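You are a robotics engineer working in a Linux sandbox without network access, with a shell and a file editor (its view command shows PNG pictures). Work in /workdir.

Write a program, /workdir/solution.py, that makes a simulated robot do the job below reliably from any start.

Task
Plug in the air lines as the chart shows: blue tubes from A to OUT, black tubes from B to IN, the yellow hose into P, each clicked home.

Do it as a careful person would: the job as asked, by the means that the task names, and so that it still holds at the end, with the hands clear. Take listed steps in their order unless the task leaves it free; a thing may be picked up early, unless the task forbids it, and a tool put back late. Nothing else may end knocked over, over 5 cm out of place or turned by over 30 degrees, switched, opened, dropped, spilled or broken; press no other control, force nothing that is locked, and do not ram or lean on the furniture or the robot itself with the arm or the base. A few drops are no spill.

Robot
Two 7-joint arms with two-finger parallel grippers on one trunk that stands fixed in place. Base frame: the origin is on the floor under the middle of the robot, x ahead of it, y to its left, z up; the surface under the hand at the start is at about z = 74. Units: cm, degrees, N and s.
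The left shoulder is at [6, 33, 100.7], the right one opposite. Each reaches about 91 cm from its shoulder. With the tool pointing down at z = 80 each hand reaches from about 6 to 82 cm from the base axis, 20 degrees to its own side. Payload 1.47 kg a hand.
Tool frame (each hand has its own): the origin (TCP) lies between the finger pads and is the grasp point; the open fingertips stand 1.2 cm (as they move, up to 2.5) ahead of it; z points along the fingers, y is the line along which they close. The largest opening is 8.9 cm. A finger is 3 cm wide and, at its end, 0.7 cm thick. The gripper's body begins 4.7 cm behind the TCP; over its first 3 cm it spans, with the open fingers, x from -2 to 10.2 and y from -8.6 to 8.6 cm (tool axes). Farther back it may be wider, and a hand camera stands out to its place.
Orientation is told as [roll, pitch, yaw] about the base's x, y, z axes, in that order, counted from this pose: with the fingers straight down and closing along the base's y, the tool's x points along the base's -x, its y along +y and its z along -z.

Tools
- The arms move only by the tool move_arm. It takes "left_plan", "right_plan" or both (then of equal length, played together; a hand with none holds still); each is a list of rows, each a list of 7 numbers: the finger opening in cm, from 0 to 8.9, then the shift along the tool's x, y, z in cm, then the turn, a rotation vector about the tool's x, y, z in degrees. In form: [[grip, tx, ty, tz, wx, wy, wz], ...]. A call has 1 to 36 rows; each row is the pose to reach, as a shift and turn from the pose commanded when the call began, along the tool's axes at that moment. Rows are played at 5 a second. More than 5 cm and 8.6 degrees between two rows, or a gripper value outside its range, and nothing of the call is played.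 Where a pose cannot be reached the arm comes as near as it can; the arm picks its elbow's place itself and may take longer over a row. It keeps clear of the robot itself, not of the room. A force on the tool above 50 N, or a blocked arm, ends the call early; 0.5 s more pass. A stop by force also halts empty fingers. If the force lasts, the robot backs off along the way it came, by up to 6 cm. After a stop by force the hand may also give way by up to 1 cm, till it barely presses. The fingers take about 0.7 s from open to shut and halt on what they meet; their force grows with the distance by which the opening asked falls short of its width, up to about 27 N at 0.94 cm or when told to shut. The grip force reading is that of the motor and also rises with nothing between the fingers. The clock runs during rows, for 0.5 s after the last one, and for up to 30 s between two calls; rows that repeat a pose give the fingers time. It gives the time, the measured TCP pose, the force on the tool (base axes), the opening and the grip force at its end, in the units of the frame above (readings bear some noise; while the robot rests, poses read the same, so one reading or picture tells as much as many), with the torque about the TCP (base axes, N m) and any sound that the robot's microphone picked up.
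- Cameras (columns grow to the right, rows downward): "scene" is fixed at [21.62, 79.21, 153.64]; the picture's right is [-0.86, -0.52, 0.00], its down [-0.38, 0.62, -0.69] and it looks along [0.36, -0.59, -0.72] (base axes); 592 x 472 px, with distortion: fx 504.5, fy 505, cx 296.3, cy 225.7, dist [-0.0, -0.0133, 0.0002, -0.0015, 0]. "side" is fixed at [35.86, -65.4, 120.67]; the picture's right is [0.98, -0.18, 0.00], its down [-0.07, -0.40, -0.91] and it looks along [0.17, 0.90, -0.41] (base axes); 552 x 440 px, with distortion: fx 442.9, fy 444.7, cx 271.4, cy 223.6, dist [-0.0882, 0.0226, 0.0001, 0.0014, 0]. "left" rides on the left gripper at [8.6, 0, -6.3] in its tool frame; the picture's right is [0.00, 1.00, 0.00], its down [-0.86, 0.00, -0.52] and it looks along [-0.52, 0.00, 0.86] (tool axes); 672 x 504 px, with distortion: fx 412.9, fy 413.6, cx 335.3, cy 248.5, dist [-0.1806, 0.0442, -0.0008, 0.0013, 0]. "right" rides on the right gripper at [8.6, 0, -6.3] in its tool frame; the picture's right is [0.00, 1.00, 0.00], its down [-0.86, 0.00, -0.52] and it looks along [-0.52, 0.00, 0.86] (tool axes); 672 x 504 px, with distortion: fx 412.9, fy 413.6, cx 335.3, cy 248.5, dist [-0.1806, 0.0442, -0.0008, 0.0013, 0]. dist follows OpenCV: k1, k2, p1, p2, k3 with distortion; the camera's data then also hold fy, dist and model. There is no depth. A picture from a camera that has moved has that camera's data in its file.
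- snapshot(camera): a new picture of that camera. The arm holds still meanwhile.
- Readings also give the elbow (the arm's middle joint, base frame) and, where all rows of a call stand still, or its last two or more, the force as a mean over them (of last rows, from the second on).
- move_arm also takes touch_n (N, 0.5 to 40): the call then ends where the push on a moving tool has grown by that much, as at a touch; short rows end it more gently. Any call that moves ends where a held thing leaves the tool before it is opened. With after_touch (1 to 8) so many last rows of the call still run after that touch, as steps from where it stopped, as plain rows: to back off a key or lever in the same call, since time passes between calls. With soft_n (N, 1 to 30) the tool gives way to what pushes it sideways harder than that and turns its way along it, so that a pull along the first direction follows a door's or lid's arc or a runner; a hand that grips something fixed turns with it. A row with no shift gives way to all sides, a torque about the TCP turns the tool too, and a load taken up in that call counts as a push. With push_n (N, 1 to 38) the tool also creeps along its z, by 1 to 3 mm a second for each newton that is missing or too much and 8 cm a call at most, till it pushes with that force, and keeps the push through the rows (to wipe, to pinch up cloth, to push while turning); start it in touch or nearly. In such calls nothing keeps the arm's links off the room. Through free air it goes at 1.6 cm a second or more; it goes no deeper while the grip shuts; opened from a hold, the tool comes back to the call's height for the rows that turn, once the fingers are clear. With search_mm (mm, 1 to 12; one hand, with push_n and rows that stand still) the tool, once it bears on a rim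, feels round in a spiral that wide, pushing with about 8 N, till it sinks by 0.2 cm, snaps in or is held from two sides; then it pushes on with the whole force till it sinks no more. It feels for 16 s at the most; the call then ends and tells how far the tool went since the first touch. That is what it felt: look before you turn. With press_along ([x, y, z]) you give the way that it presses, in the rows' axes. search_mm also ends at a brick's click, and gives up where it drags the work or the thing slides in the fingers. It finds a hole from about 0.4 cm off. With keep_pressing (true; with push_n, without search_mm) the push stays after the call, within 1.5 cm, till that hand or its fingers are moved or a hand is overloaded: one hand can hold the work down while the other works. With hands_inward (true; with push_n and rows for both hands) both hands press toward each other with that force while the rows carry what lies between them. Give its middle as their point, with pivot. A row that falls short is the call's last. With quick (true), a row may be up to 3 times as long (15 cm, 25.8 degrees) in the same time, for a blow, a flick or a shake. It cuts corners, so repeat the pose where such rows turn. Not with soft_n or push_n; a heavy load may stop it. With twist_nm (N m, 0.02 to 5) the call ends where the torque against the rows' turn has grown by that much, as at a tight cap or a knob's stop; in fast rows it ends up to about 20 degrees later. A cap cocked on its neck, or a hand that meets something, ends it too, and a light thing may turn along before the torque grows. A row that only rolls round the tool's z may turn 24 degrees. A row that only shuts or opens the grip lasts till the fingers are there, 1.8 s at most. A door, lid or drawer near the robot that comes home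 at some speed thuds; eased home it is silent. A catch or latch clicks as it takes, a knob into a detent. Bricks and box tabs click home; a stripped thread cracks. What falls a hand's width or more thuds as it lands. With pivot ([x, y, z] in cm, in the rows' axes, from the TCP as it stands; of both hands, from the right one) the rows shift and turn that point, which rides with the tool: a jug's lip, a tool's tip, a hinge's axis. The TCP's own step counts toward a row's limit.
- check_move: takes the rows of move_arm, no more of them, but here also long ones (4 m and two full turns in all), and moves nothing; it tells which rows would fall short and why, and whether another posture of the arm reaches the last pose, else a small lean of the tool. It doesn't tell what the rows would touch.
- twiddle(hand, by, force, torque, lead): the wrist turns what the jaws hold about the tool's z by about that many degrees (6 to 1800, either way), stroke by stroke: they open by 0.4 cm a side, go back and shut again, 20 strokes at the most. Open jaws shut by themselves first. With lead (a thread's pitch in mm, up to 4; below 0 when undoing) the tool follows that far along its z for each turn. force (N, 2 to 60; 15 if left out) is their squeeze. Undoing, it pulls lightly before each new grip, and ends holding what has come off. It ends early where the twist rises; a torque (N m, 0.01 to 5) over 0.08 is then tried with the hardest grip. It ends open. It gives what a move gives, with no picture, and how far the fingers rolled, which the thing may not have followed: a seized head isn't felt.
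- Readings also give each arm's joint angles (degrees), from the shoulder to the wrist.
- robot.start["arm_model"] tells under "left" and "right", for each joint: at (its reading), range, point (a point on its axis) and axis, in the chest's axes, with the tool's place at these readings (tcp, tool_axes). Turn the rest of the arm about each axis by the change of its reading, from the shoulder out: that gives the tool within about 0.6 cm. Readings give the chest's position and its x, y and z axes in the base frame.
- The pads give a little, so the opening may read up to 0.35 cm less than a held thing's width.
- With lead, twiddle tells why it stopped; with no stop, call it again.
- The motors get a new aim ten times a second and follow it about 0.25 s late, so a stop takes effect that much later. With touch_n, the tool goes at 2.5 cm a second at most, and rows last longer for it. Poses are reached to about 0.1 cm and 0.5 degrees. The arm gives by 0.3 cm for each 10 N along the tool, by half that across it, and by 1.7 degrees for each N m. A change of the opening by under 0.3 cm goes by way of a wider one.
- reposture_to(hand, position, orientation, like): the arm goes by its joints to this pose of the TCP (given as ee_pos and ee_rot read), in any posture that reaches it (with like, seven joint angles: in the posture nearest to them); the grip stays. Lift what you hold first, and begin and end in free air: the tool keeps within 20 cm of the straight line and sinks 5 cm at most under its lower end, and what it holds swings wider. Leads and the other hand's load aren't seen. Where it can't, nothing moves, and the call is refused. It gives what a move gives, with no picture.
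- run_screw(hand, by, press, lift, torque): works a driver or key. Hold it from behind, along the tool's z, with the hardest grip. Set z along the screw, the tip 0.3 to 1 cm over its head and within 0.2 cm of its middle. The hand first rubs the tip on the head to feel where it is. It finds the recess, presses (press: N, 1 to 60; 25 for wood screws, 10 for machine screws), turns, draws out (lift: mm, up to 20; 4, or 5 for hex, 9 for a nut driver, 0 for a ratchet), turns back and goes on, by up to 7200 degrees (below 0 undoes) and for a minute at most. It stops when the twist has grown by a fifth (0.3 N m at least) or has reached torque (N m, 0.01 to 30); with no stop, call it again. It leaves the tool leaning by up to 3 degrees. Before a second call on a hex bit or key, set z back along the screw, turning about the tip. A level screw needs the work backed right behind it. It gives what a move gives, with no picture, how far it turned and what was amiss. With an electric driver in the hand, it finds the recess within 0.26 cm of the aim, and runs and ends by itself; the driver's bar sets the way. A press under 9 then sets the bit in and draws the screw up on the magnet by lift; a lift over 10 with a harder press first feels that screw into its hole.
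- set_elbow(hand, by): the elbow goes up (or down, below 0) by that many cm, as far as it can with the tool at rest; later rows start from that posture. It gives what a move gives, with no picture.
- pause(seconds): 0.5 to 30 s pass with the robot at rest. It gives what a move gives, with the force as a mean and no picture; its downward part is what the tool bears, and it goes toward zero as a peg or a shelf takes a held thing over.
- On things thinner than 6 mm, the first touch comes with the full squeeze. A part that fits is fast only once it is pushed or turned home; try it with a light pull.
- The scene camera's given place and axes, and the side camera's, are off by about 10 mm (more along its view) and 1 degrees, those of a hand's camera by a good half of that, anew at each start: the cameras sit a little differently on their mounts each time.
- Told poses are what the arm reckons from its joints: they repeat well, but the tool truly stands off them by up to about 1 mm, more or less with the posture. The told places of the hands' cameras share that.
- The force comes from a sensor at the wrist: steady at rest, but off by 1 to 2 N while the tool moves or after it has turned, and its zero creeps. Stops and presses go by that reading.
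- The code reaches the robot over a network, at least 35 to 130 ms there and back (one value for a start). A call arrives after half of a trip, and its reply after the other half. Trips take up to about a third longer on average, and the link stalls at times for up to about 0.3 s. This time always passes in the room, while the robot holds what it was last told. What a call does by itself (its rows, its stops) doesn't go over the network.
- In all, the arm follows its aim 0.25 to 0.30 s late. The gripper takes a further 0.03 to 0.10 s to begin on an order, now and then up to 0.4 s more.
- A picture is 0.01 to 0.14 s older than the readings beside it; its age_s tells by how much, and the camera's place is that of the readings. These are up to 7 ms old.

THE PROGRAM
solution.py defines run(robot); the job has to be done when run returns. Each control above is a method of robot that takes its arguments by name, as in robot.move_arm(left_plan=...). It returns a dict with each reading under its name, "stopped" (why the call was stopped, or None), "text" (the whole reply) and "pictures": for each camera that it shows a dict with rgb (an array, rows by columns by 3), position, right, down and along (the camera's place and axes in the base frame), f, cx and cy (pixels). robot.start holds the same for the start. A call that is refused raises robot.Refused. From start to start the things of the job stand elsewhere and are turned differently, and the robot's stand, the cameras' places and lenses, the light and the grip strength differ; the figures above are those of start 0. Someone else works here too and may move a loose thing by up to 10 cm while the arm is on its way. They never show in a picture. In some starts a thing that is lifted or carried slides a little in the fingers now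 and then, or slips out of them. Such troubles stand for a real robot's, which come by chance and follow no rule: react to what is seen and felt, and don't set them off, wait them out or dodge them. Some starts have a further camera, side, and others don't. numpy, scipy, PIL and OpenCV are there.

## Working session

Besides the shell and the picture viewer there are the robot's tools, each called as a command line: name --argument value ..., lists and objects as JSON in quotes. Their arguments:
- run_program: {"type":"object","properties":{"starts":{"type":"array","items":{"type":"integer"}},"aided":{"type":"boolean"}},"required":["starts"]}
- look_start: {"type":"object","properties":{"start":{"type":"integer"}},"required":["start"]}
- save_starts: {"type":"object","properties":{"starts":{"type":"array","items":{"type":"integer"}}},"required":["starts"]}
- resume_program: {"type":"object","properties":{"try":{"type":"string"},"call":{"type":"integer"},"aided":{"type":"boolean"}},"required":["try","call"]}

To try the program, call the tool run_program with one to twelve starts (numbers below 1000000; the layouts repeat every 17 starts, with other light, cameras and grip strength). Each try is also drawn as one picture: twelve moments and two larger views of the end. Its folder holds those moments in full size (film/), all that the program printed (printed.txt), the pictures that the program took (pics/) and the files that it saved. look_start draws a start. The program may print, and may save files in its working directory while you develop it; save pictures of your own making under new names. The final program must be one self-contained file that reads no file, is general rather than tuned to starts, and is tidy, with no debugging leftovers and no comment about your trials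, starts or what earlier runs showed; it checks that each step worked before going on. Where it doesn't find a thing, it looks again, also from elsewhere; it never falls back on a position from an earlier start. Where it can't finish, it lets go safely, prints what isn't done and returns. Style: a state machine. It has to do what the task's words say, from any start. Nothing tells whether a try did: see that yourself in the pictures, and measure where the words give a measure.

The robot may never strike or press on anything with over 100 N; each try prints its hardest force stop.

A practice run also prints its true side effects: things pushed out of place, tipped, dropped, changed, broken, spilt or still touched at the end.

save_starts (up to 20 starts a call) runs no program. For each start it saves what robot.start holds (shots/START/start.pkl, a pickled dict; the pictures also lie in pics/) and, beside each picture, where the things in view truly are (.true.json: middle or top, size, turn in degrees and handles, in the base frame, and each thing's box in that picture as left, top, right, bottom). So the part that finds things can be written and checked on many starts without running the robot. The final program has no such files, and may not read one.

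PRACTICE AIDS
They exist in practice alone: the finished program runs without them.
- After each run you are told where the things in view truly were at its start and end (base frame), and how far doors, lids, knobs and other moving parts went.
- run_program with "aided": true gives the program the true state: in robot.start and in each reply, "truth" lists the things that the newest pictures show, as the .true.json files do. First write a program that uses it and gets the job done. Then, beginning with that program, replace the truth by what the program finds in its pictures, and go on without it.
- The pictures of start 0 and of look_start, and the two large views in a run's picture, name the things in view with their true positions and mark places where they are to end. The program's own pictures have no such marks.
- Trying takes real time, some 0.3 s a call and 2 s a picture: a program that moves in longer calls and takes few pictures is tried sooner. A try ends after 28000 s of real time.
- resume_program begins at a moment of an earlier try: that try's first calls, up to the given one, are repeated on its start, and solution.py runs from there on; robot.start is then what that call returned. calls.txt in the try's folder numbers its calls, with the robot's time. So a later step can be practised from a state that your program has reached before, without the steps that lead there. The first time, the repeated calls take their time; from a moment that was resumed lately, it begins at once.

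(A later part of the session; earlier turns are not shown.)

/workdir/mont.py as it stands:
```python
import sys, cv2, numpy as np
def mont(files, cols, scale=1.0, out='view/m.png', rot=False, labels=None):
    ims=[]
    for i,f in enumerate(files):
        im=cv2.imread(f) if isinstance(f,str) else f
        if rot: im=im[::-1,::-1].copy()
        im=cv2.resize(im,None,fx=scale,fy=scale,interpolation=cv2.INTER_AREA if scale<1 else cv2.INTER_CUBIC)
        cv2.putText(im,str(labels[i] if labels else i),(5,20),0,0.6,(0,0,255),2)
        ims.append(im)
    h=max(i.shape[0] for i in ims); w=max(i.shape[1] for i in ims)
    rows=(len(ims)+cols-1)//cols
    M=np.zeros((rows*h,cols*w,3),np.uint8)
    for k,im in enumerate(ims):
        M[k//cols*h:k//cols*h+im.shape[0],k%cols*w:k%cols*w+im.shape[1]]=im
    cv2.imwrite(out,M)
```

View /workdir/view/a.png

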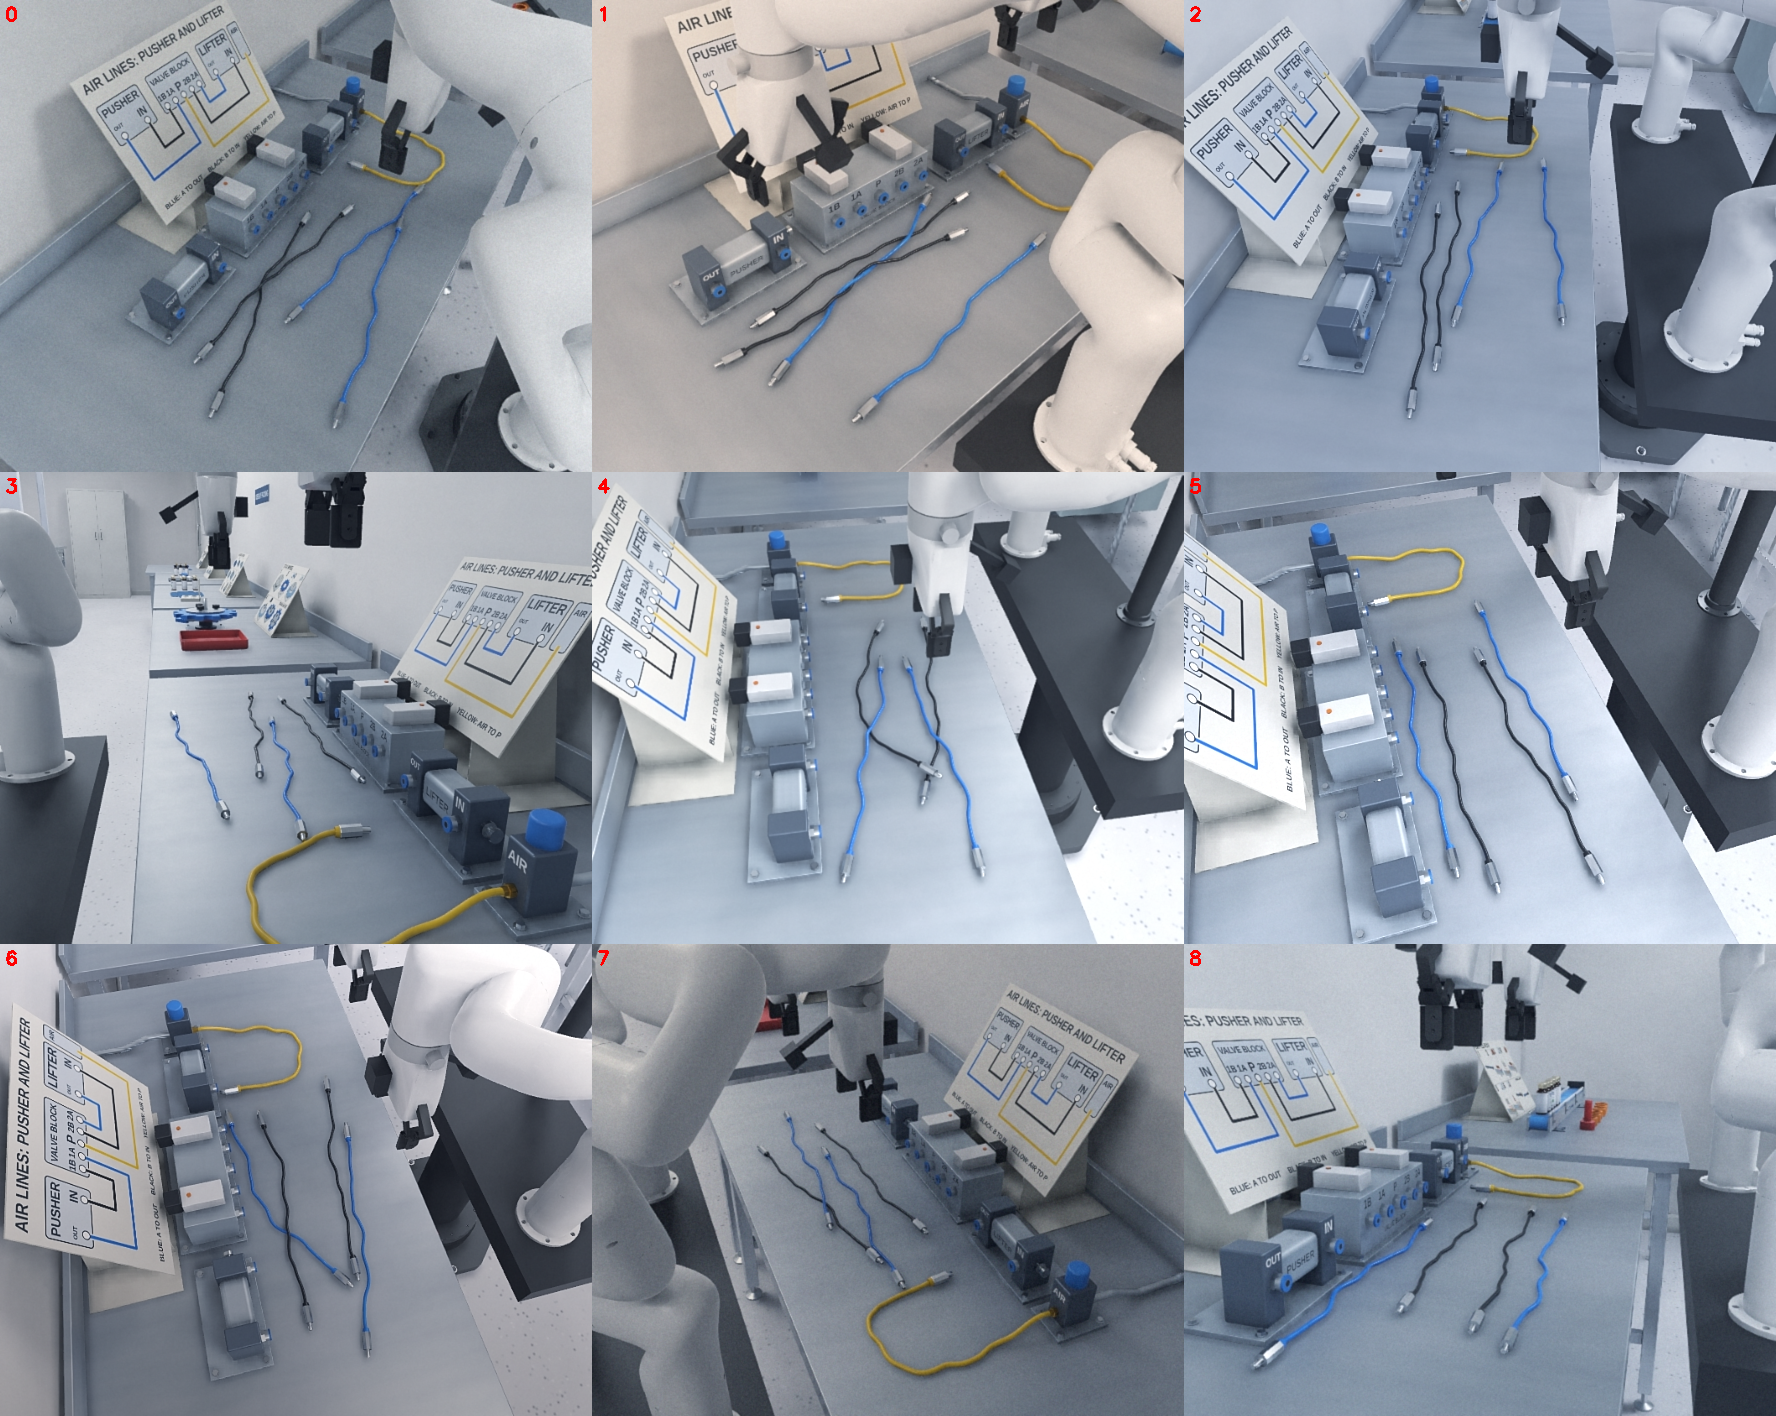

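View /workdir/view/c.png

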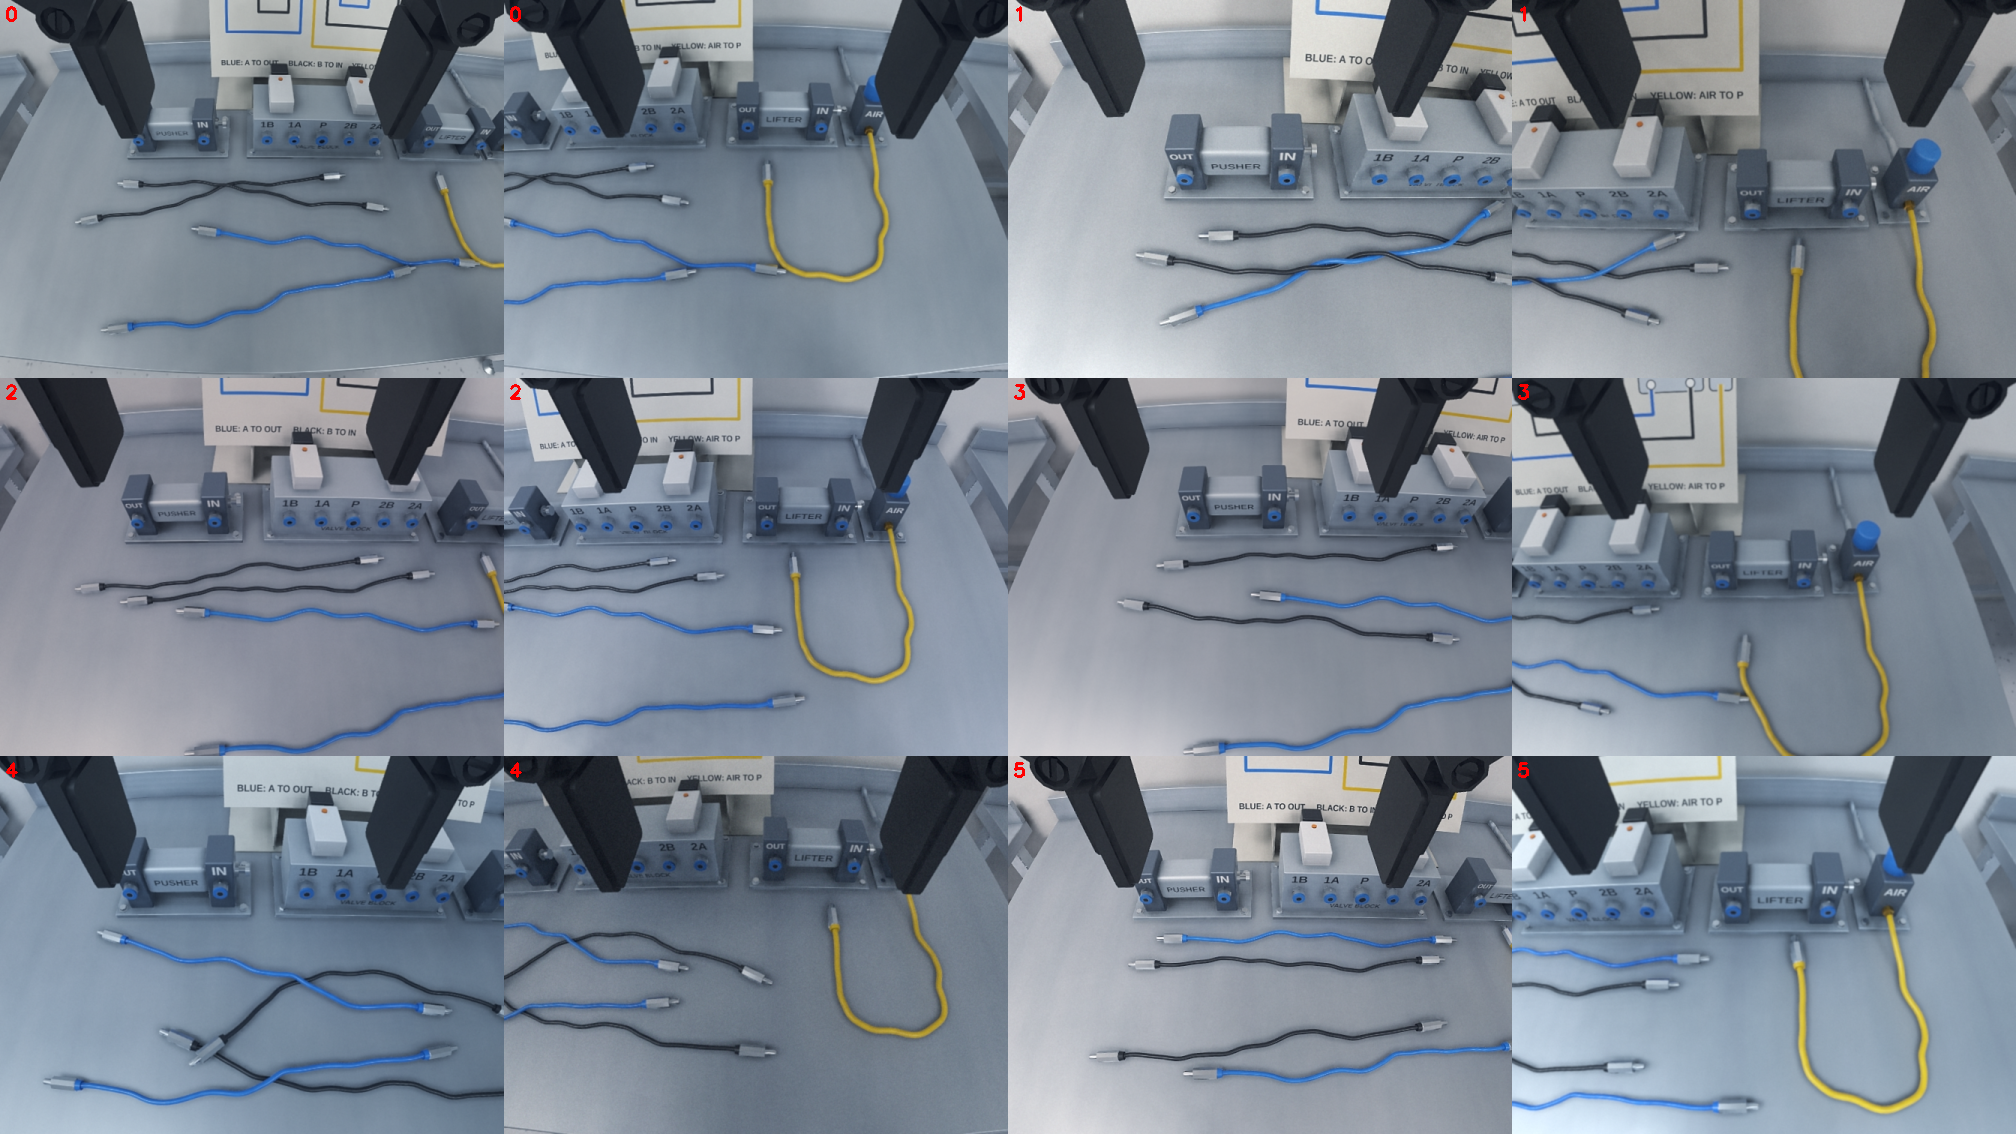

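```bash
cd /workdir; python3 -c "
from mont import *
mont([f'shots/{i}/pics/000_{c}.png' for i in range(6,12) for c in ('left','right')],4,0.75,'view/c.png',rot=True,labels=[6+i//2 for i in range(12)])
mont([f'shots/{i}/pics/000_{c}.png' for i in range(12,17) for c in ('left','right')],4,0.75,'view/d.png',rot=True,labels=[12+i//2 for i in range(12)])
"
python3 - <<'E'
import pickle, json, glob, numpy as np
for s in range(17):
    d=pickle.load(open(f'/workdir/shots/{s}/start.pkl','rb'))
    th={}
    for f in glob.glob(f'/workdir/shots/{s}/pics/*.true.json'):
        for t in json.load(open(f))['things']:
            th[(t['name'],tuple(t['centre']))]=t
    print(s,list(d['pictures']),d['left_ee_pos'],d['right_ee_pos'],d['left_ee_rot'],d['chest position'], round(d['pictures']['left']['f']), d['pictures']['left']['dist'][:2], d['pictures']['left']['rgb'].shape)
    print('    ',[(k[0].split()[0][:3],k[1],t['yaw'],t['tilt']) for k,t in th.items() if 'plug' in k[0]])
    print('    ',[(t['corners']) for k,t in th.items() if 'hose' in k[0]], set(k[0] for k in th))
E
```

```text
0 ['scene', 'right', 'left', 'side'] [37.52, 27.17, 114.07] [38.44, -7.43, 110.3] [0.0, -0.1, 0.0] [0.0, -0.0, 100.71] 413 [-0.1806  0.0442] (504, 672, 3)
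     [('blu', (42.6, 3.3, 74.7), -169.0, 90), ('blu', (34.1, 47.2, 74.7), 11.0, 90), ('bla', (61.0, 12.5, 74.7), -174.0, 90), ('bla', (51.8, 56.1, 74.7), 14.0, 90), ('blu', (43.3, -9.1, 74.7), 171.0, 90), ('blu', (50.1, 35.0, 74.7), -9.0, 90), ('bla', (54.4, 5.5, 74.7), 169.0, 90), ('bla', (59.4, 49.9, 74.7), -3.0, 90), ('yel', (59.6, -9.3, 74.8), -90.0, 90)]
     [[[44.1, -25.4, 74.4], [66.8, -27.5, 77.0], [57.3, -9.3, 74.8], [44.0, -11.5, 74.4]]] {'black air plug', 'yellow air hose', 'blue air plug', 'yellow air plug', 'blue air tube', 'black air tube'}
1 ['scene', 'right', 'left', 'side'] [44.25, 49.07, 103.71] [46.16, 2.81, 107.25] [0.0, 0.1, -0.1] [-0.02, 0.0, 100.68] 413 [-0.1806  0.0442] (504, 672, 3)
     [('blu', (32.8, 7.9, 74.7), -174.0, 90), ('blu', (27.8, 52.3, 74.7), 6.0, 90), ('bla', (43.6, 17.7, 74.7), 168.0, 90), ('bla', (47.2, 61.8, 74.7), -5.0, 89), ('blu', (53.7, 15.5, 74.7), -156.0, 90), ('blu', (40.5, 57.8, 74.7), 21.0, 90), ('bla', (50.1, 9.6, 74.7), -179.0, 90), ('bla', (50.2, 54.2, 74.7), 2.0, 90), ('yel', (51.5, -1.8, 74.8), -97.0, 90)]
     [[[34.2, -15.5, 74.4], [56.8, -17.5, 77.0], [49.2, -1.5, 74.8], [35.7, -1.9, 74.4]]] {'black air plug', 'air line chart', 'yellow air hose', 'blue air plug', 'yellow air plug', 'blue air tube', 'black air tube'}
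2 ['scene', 'right', 'left', 'side'] [38.56, 25.51, 110.06] [38.1, -9.06, 111.1] [0.0, 0.0, -0.3] [0.01, -0.0, 100.71] 413 [-0.1806  0.0442] (504, 672, 3)
     [('blu', (34.7, -13.2, 74.7), -173.0, 90), ('blu', (29.5, 31.1, 74.7), 7.0, 90), ('bla', (56.7, 6.5, 74.7), -174.0, 90), ('bla', (51.7, 50.9, 74.7), 6.0, 90), ('blu', (44.9, -10.6, 74.7), 176.0, 90), ('blu', (47.9, 34.0, 74.7), -4.0, 90), ('bla', (53.8, -1.8, 74.7), -175.0, 90), ('bla', (49.5, 42.7, 74.7), 5.0, 90), ('yel', (55.7, -15.5, 74.8), -88.0, 90)]
     [[[39.1, -31.1, 74.4], [61.8, -32.5, 77.0], [53.4, -15.6, 74.8], [39.9, -17.3, 74.4]]] {'black air plug', 'yellow air hose', 'blue air plug', 'yellow air plug', 'blue air tube', 'black air tube'}
3 ['scene', 'right', 'left', 'side'] [39.46, 48.09, 107.57] [46.27, -1.75, 112.78] [0.0, 0.0, 0.0] [-0.0, 0.01, 100.68] 413 [-0.1806  0.0442] (504, 672, 3)
     [('blu', (35.3, 10.3, 74.7), -173.0, 90), ('blu', (29.6, 54.7, 74.7), 7.0, 90), ('bla', (42.7, 22.3, 74.7), 173.0, 90), ('bla', (48.4, 66.6, 74.7), -7.0, 90), ('blu', (44.9, 2.6, 74.7), 173.0, 90), ('blu', (49.7, 47.0, 74.7), -6.0, 90), ('bla', (58.4, 17.1, 74.7), -176.0, 90), ('bla', (55.0, 61.6, 74.7), 4.0, 90), ('yel', (51.6, 0.9, 74.8), -95.0, 90)]
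     [[[40.0, -18.8, 74.4], [61.8, -17.5, 77.0], [49.2, 1.1, 74.8], [36.1, -7.8, 74.4]]] {'black air plug', 'yellow air hose', 'blue air plug', 'yellow air plug', 'blue air tube', 'black air tube'}
4 ['scene', 'right', 'left', 'side'] [47.0, 32.12, 103.72] [38.98, -3.66, 106.12] [0.0, 0.0, 0.0] [-0.01, -0.0, 100.69] 413 [-0.1806  0.0442] (504, 672, 3)
     [('blu', (45.4, 9.1, 74.7), -174.0, 90), ('blu', (41.9, 53.5, 74.7), -1.0, 90), ('bla', (39.4, -3.3, 74.7), 176.0, 90), ('bla', (47.7, 40.4, 74.7), -22.0, 90), ('blu', (50.9, 8.4, 74.7), 171.0, 90), ('blu', (61.9, 51.6, 74.7), -17.0, 90), ('bla', (49.5, -3.3, 74.7), 152.0, 90), ('bla', (46.2, 36.7, 75.5), 39.0, 96), ('yel', (59.4, -15.0, 74.8), -90.0, 90)]
     [[[66.8, -27.5, 77.0], [57.1, -15.0, 74.8], [43.5, -15.8, 74.4], [43.1, -28.6, 74.4]]] {'black air plug', 'yellow air hose', 'blue air plug', 'yellow air plug', 'blue air tube', 'black air tube'}
5 ['scene', 'right', 'left', 'side'] [38.49, 25.68, 107.96] [44.0, -14.42, 105.77] [-0.1, -0.2, -0.1] [-0.0, -0.01, 100.7] 413 [-0.1806  0.0442] (504, 672, 3)
     [('blu', (37.9, -11.9, 74.7), -178.0, 90), ('blu', (36.0, 32.8, 74.7), 2.0, 90), ('bla', (41.7, 1.3, 74.7), -175.0, 90), ('bla', (37.7, 45.9, 74.7), 5.0, 90), ('blu', (56.1, -5.2, 74.7), 180.0, 90), ('blu', (56.4, 39.5, 74.7), 0.0, 90), ('bla', (52.3, -1.5, 74.7), -179.0, 90), ('bla', (51.7, 43.2, 74.7), 1.0, 90), ('yel', (57.1, -19.3, 74.8), -84.0, 90)]
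     [[[39.1, -33.4, 74.4], [61.8, -32.5, 77.0], [54.8, -19.6, 74.8], [39.7, -21.7, 74.4]]] {'black air plug', 'yellow air hose', 'blue air plug', 'yellow air plug', 'blue air tube', 'black air tube'}
6 ['scene', 'right', 'left', 'side'] [40.46, 22.42, 106.05] [38.41, -7.58, 106.57] [0.1, -0.1, -0.1] [-0.0, -0.0, 100.7] 413 [-0.1806  0.0442] (504, 672, 3)
     [('blu', (39.3, 3.7, 74.7), 171.0, 90), ('blu', (48.9, 47.4, 74.7), -13.0, 90), ('bla', (39.9, -10.3, 74.7), 171.0, 90), ('bla', (46.8, 33.9, 74.7), -4.0, 90), ('blu', (64.0, -6.1, 74.7), -175.0, 90), ('blu', (49.7, 35.3, 74.7), 33.0, 90), ('bla', (57.0, -4.1, 74.7), -175.0, 90), ('bla', (57.8, 40.5, 74.7), -3.0, 90), ('yel', (62.3, -13.8, 74.8), -91.0, 90)]
     [[[44.5, -28.9, 74.4], [66.8, -32.5, 77.0], [59.9, -13.8, 74.8], [46.4, -15.1, 74.4]]] {'black air plug', 'yellow air hose', 'blue air plug', 'yellow air plug', 'blue air tube', 'black air tube'}
7 ['scene', 'right', 'left', 'side'] [36.96, 27.83, 108.44] [37.7, -10.6, 110.09] [0.0, 0.0, -0.1] [0.02, -0.0, 100.7] 413 [-0.1806  0.0442] (504, 672, 3)
     [('blu', (37.3, 6.6, 74.8), 173.0, 86), ('blu', (41.4, 51.0, 74.7), -3.0, 90), ('bla', (41.9, -6.3, 74.7), -167.0, 90), ('bla', (31.8, 37.3, 74.7), 13.0, 90), ('blu', (43.5, -13.6, 74.7), 178.0, 90), ('blu', (44.8, 31.1, 74.7), -2.0, 90), ('bla', (53.3, -1.7, 74.7), -172.0, 90), ('bla', (47.1, 42.6, 74.7), 8.0, 90), ('yel', (50.3, -16.4, 74.8), -84.0, 90)]
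     [[[37.9, -33.0, 74.4], [61.8, -32.5, 77.0], [48.0, -16.6, 74.8], [35.1, -20.3, 74.4]]] {'black air plug', 'yellow air hose', 'blue air plug', 'yellow air plug', 'blue air tube', 'black air tube'}
8 ['scene', 'right', 'left', 'side'] [42.9, 47.61, 106.62] [46.31, 0.23, 106.1] [0.0, 0.0, -0.1] [0.01, -0.01, 100.7] 413 [-0.1806  0.0442] (504, 672, 3)
     [('blu', (36.7, 4.1, 74.7), -179.0, 90), ('blu', (36.0, 48.8, 74.7), 1.0, 90), ('bla', (42.9, 1.1, 74.7), -177.0, 90), ('bla', (40.6, 45.8, 74.7), 3.0, 90), ('blu', (58.4, 14.4, 74.7), 180.0, 90), ('blu', (58.7, 59.1, 74.7), 0.0, 90), ('bla', (52.9, -0.7, 74.7), -176.0, 90), ('bla', (50.0, 43.9, 74.7), 4.0, 90), ('yel', (55.7, -10.5, 74.8), -90.0, 90)]
     [[[38.2, -23.5, 74.4], [61.8, -22.5, 77.0], [53.3, -10.5, 74.8], [38.4, -12.4, 74.4]]] {'black air plug', 'yellow air hose', 'blue air plug', 'yellow air plug', 'blue air tube', 'black air tube'}
9 ['scene', 'right', 'left', 'side'] [39.07, 50.79, 106.75] [39.13, 1.5, 112.14] [0.0, 0.0, 0.0] [0.01, -0.02, 100.69] 413 [-0.1806  0.0442] (504, 672, 3)
     [('blu', (35.2, 17.8, 74.7), -173.0, 90), ('blu', (30.1, 62.3, 74.7), 7.0, 90), ('bla', (38.5, 2.2, 74.7), 180.0, 90), ('bla', (38.5, 46.9, 74.7), 0.0, 90), ('blu', (50.7, 21.2, 74.8), -171.0, 86), ('blu', (49.0, 65.8, 74.7), 0.0, 90), ('bla', (48.5, 9.1, 74.7), 176.0, 90), ('bla', (52.4, 53.6, 74.7), -5.0, 90), ('yel', (47.0, -4.5, 74.8), -93.0, 90)]
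     [[[33.0, -18.6, 74.4], [56.8, -17.5, 77.0], [44.6, -4.4, 74.8], [31.3, -5.8, 74.4]]] {'black air plug', 'yellow air hose', 'blue air plug', 'yellow air plug', 'blue air tube', 'black air tube'}
10 ['scene', 'right', 'left', 'side'] [38.5, 51.2, 111.56] [38.72, 5.9, 106.14] [0.0, 0.0, 0.0] [0.01, 0.0, 100.69] 413 [-0.1806  0.0442] (504, 672, 3)
     [('blu', (42.5, 2.2, 74.7), 177.0, 90), ('blu', (39.5, 46.5, 74.7), 2.0, 90), ('bla', (36.6, 10.6, 74.7), 157.0, 89), ('bla', (42.0, 54.0, 74.7), 8.0, 90), ('blu', (48.9, 4.1, 74.7), 171.0, 90), ('blu', (55.0, 48.4, 74.7), -4.0, 90), ('bla', (58.7, 20.9, 74.7), -175.0, 90), ('bla', (54.7, 65.4, 74.7), 5.0, 90), ('yel', (52.0, -3.5, 74.8), -89.0, 90)]
     [[[38.0, -18.4, 74.4], [61.8, -17.5, 77.0], [49.6, -3.5, 74.8], [36.3, -5.5, 74.4]]] {'black air plug', 'yellow air hose', 'blue air plug', 'yellow air plug', 'blue air tube', 'black air tube'}
11 ['scene', 'right', 'left', 'side'] [39.26, 24.49, 108.4] [37.45, -11.75, 111.86] [0.0, -0.1, 0.0] [-0.0, 0.01, 100.69] 413 [-0.1806  0.0442] (504, 672, 3)
     [('blu', (41.3, -4.3, 74.7), -178.0, 90), ('blu', (39.6, 40.4, 74.7), 2.0, 90), ('bla', (44.4, -16.6, 74.7), 178.0, 90), ('bla', (46.3, 28.1, 74.7), -2.0, 90), ('blu', (63.6, -1.2, 74.7), -171.0, 90), ('blu', (55.9, 42.8, 74.7), 10.0, 90), ('bla', (59.7, -11.5, 74.7), -178.0, 90), ('bla', (58.7, 33.2, 74.8), 0.0, 87), ('yel', (59.3, -18.5, 74.8), -95.0, 90)]
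     [[[66.8, -37.5, 77.0], [57.0, -18.3, 74.8], [43.7, -20.2, 74.4], [43.5, -33.4, 74.4]]] {'black air plug', 'yellow air hose', 'blue air plug', 'yellow air plug', 'blue air tube', 'black air tube'}
12 ['scene', 'right', 'left', 'side'] [43.32, 43.43, 107.48] [38.9, -4.54, 109.1] [0.0, -0.1, -0.1] [-0.01, -0.01, 100.7] 413 [-0.1806  0.0442] (504, 672, 3)
     [('blu', (33.2, -8.7, 74.7), -169.0, 90), ('blu', (24.8, 35.2, 74.7), 11.0, 90), ('bla', (37.5, 7.0, 74.7), 176.0, 90), ('bla', (40.7, 51.6, 74.7), -4.0, 90), ('blu', (42.1, -1.9, 74.7), 167.0, 90), ('blu', (52.3, 41.4, 74.7), -9.0, 90), ('bla', (49.9, 6.2, 74.8), -166.0, 87), ('bla', (45.9, 50.5, 74.7), -3.0, 90), ('yel', (52.2, -14.2, 74.8), -97.0, 90)]
     [[[34.2, -26.4, 74.4], [56.8, -27.5, 77.0], [49.8, -13.9, 74.8], [34.9, -14.5, 74.4]]] {'black air plug', 'yellow air hose', 'blue air plug', 'yellow air plug', 'blue air tube', 'black air tube'}
13 ['scene', 'right', 'left', 'side'] [34.13, 19.19, 113.06] [37.05, -12.61, 108.39] [0.0, 0.0, -0.1] [0.0, 0.01, 100.7] 413 [-0.1806  0.0442] (504, 672, 3)
     [('blu', (38.9, -0.1, 74.7), 168.0, 90), ('blu', (48.0, 43.6, 74.7), -12.0, 90), ('bla', (40.3, -19.3, 74.7), 170.0, 90), ('bla', (47.8, 24.8, 74.7), -10.0, 90), ('blu', (53.3, -5.3, 74.7), -180.0, 90), ('blu', (53.1, 39.4, 74.7), 0.0, 90), ('bla', (59.1, 1.4, 74.7), 174.0, 90), ('bla', (63.4, 45.9, 74.7), -6.0, 90), ('yel', (59.6, -22.8, 74.8), -83.0, 90)]
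     [[[43.1, -37.8, 74.4], [66.8, -37.5, 77.0], [57.2, -23.0, 74.8], [43.8, -24.8, 74.4]]] {'black air plug', 'yellow air hose', 'blue air plug', 'yellow air plug', 'blue air tube', 'black air tube'}
14 ['scene', 'right', 'left', 'side'] [37.74, 26.76, 111.08] [37.53, -11.34, 114.17] [0.1, -0.1, 0.0] [-0.0, -0.01, 100.7] 413 [-0.1806  0.0442] (504, 672, 3)
     [('blu', (34.9, 1.2, 74.7), -179.0, 90), ('blu', (33.8, 45.9, 74.7), 1.0, 90), ('bla', (55.3, 1.4, 74.7), -174.0, 90), ('bla', (47.8, 45.4, 74.7), 12.0, 90), ('blu', (46.7, -4.9, 74.7), -169.0, 90), ('blu', (38.1, 39.0, 74.7), 11.0, 90), ('bla', (59.1, -13.9, 74.7), -177.0, 90), ('bla', (56.7, 30.7, 74.7), 3.0, 90), ('yel', (56.4, -19.3, 74.8), -97.0, 90)]
     [[[39.1, -31.8, 74.4], [61.8, -32.5, 77.0], [54.1, -19.0, 74.8], [39.8, -19.2, 74.4]]] {'black air plug', 'yellow air hose', 'blue air plug', 'yellow air plug', 'blue air tube', 'black air tube'}
15 ['scene', 'right', 'left', 'side'] [40.46, 38.1, 110.71] [38.69, -6.22, 109.65] [0.0, 0.0, 0.0] [0.01, -0.01, 100.73] 413 [-0.1806  0.0442] (504, 672, 3)
     [('blu', (40.1, 11.1, 74.7), 176.0, 90), ('blu', (44.9, 55.7, 74.7), -6.0, 90), ('bla', (47.8, -7.7, 74.7), 175.0, 90), ('bla', (43.7, 36.4, 74.7), 11.0, 90), ('blu', (54.7, 7.6, 74.7), 179.0, 90), ('blu', (55.2, 52.3, 74.7), -1.0, 90), ('bla', (42.4, -5.1, 74.7), 175.0, 90), ('bla', (50.5, 38.7, 74.7), -15.0, 90), ('yel', (57.2, -15.6, 74.8), -92.0, 90)]
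     [[[39.1, -28.0, 74.4], [61.8, -27.5, 77.0], [54.8, -15.5, 74.8], [39.7, -16.3, 74.4]]] {'black air plug', 'yellow air hose', 'blue air plug', 'yellow air plug', 'blue air tube', 'black air tube'}
16 ['scene', 'right', 'left', 'side'] [37.24, 27.5, 106.74] [38.13, -9.03, 113.62] [0.0, 0.1, 0.0] [0.0, 0.0, 100.7] 413 [-0.1806  0.0442] (504, 672, 3)
     [('blu', (38.0, -7.5, 74.7), -179.0, 90), ('blu', (37.4, 37.2, 74.7), 1.0, 90), ('bla', (39.8, -7.9, 74.7), 172.0, 90), ('bla', (43.4, 36.6, 74.7), -1.0, 90), ('blu', (43.4, -10.0, 74.7), 175.0, 90), ('blu', (47.1, 34.4, 74.7), -5.0, 90), ('bla', (59.1, 0.0, 74.7), -171.0, 90), ('bla', (52.1, 44.2, 74.7), 9.0, 90), ('yel', (52.7, -13.0, 74.8), -87.0, 90)]
     [[[38.2, -29.8, 74.4], [61.8, -32.5, 77.0], [50.3, -13.2, 74.8], [37.3, -16.6, 74.4]]] {'black air plug', 'yellow air hose', 'blue air plug', 'yellow air plug', 'blue air tube', 'black air tube'}
```

View /workdir/view/c.png

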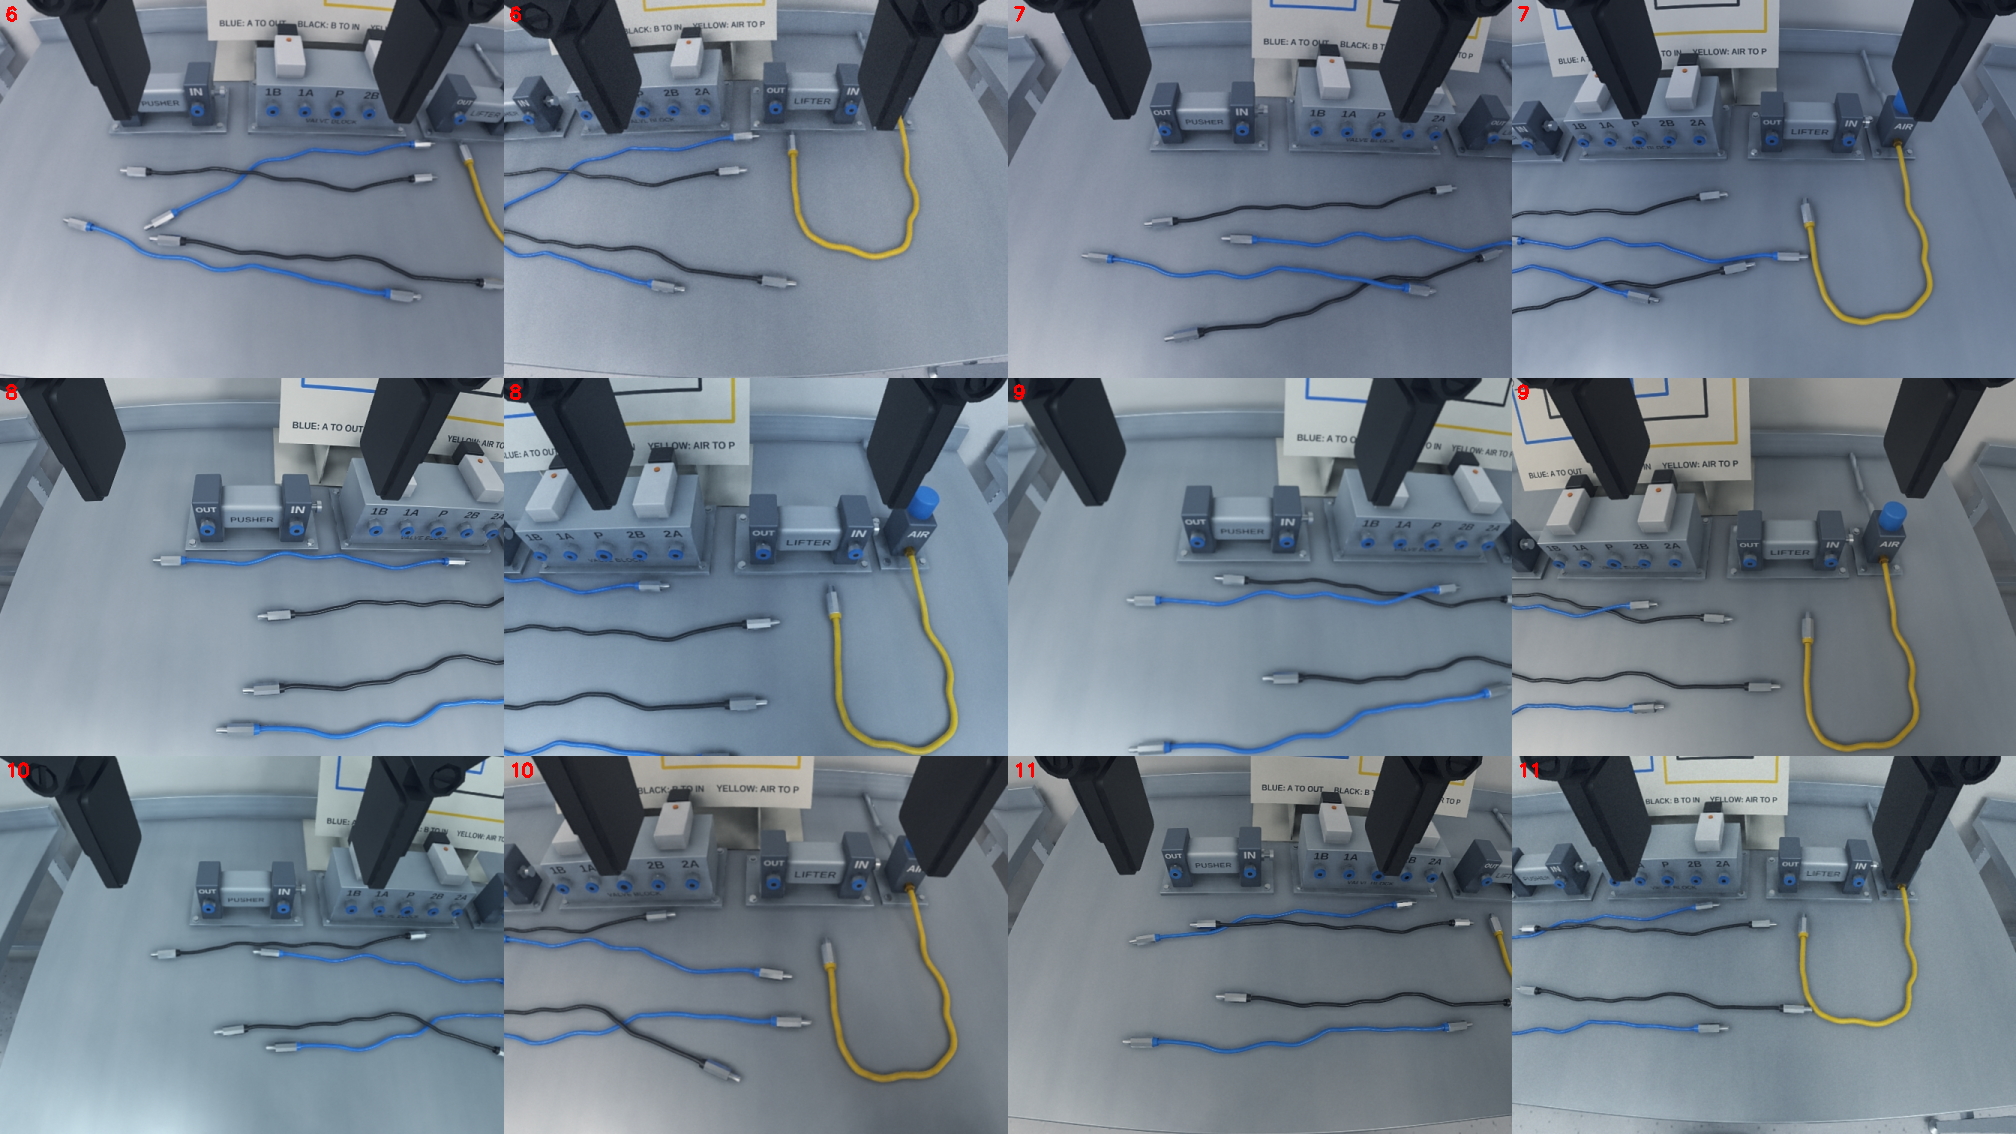

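View /workdir/view/d.png

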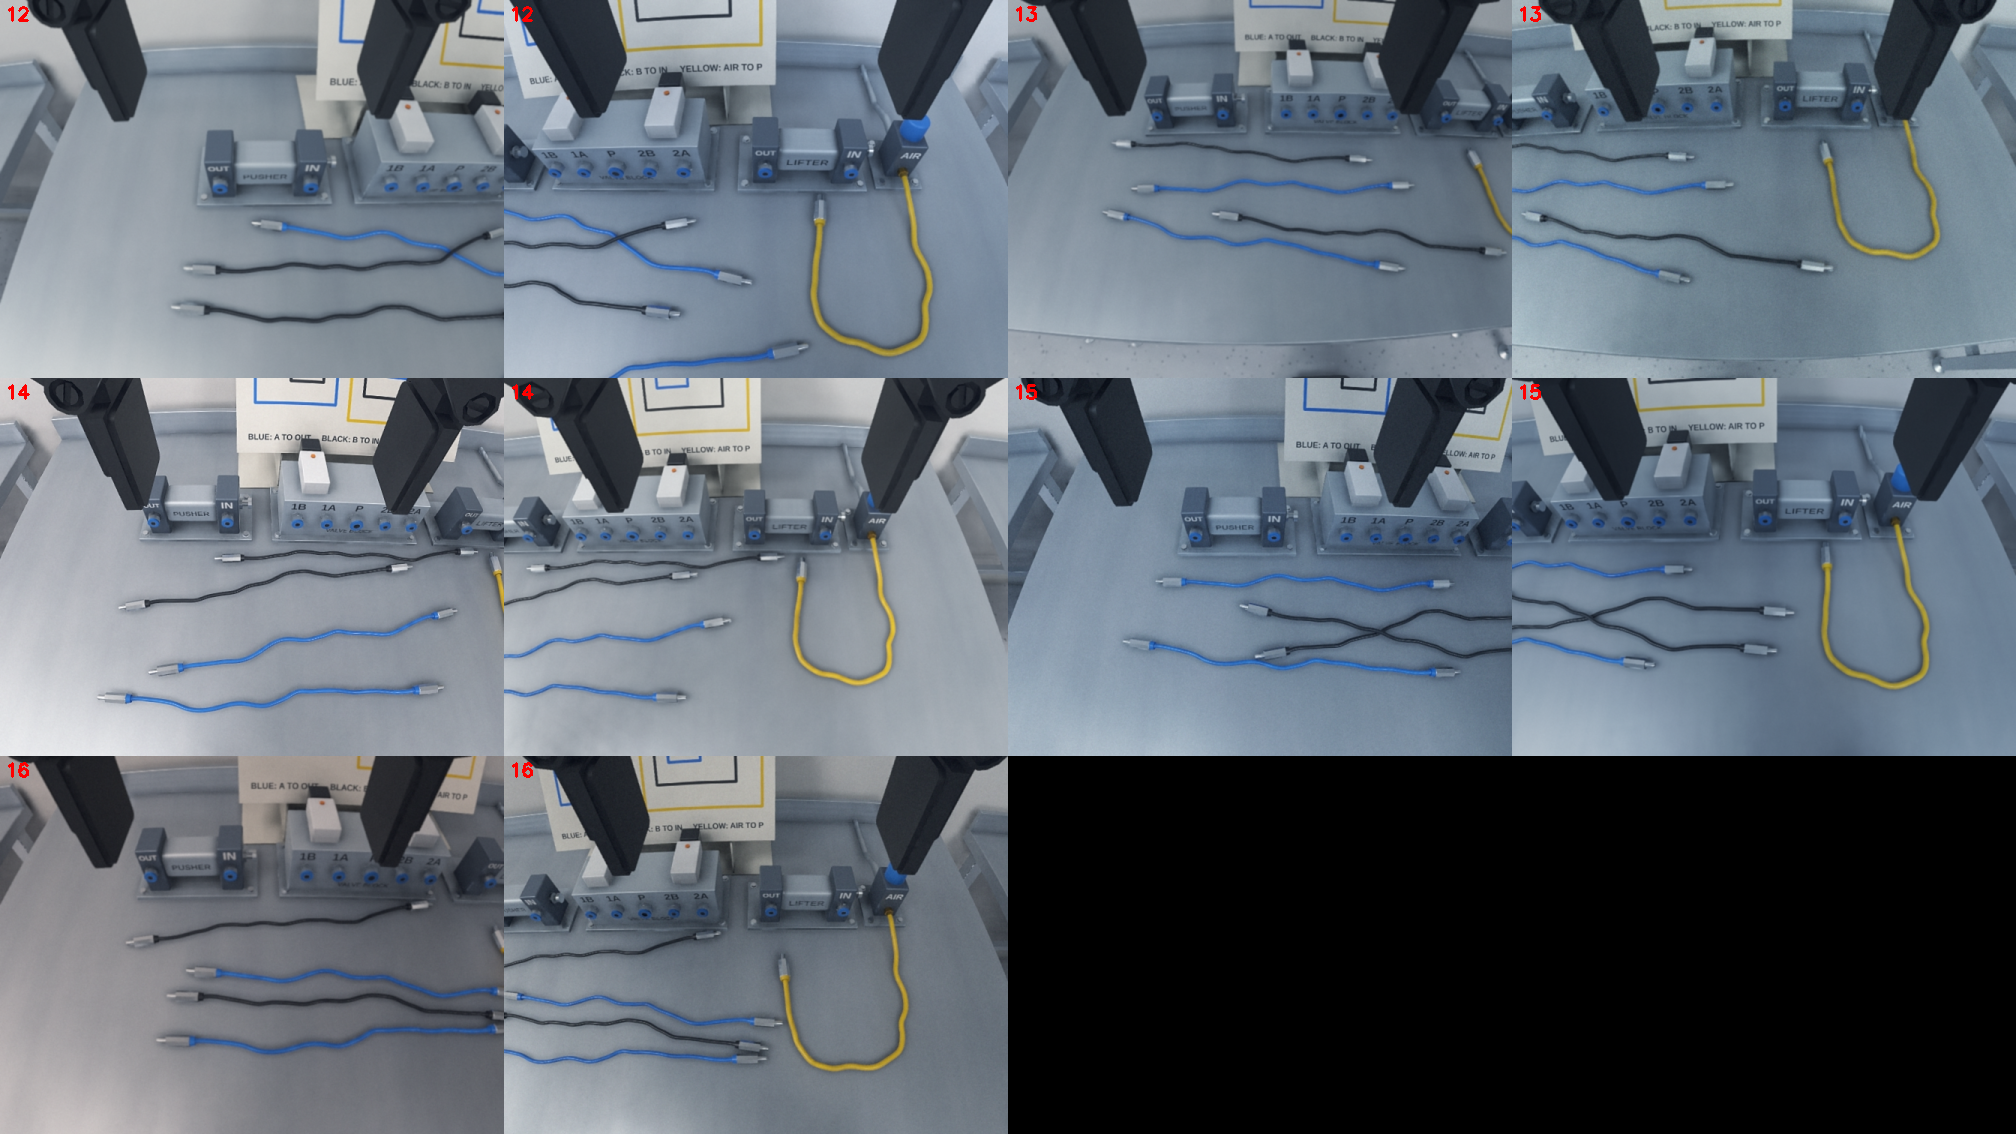

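```bash
cd /workdir; python3 -c "
import cv2
im=cv2.imread('shots/0/pics/000_scene.png')[0:230,60:300]
a=cv2.resize(im,None,fx=3.2,fy=3.2,interpolation=cv2.INTER_CUBIC)
im=cv2.imread('shots/5/pics/000_right.png')[::-1,::-1][30:280,0:600]
b=cv2.resize(im,None,fx=2,fy=2,interpolation=cv2.INTER_CUBIC)
from mont import *
import numpy as np
M=np.zeros((736,768+1200,3),np.uint8); M[:a.shape[0],:a.shape[1]]=a; M[:500,768:]=b
cv2.imwrite('view/a.png',M)
"
cat > geo.py <<'E'
import numpy as np, cv2, pickle, json
def K(p): return np.array([[p['f'],0,p['cx']],[0,p.get('fy',p['f']),p['cy']],[0,0,1.]])
def ray(p,uv):
    n=cv2.undistortPoints(np.array(uv,float).reshape(-1,1,2),K(p),np.array(p['dist'],float)).reshape(-1,2)
    R=np.array([p['right'],p['down'],p['along']]).T
    d=np.c_[n,np.ones(len(n))]@R.T
    return d/np.linalg.norm(d,axis=1,keepdims=True)
def tri(ps,uvs):
    A=0;b=0
    for p,uv in zip(ps,uvs):
        d=ray(p,uv)[0];M=np.eye(3)-np.outer(d,d);A=A+M;b=b+M@np.array(p['position'])
    return np.linalg.solve(A,b)
E
python3 -c "
from geo import *
d=pickle.load(open('shots/0/start.pkl','rb'))['pictures']
L,R=d['left'],d['right']
for n,a,b in [('lift out',(99,315),(346,336)),('2A',(173,316),(438,334)),('2B',(207,316),(476,333)),('1B',(316,317),(583,330)),('1A',(279,317),(550,331)),('pin',(400,317),(654,327)),('lin',(31,313),(248,336))]:
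    print(n,tri([L,R],[a,b]).round(2))
"
```

```text
lift out [65.07 -6.04 79.12]
2A [64.65  5.31 79.34]
2B [64.5  10.12 79.41]
1B [64.31 24.65 79.68]
1A [64.22 19.85 79.75]
pin [64.18 35.53 79.92]
lin [ 65.9  -18.43  78.41]
```

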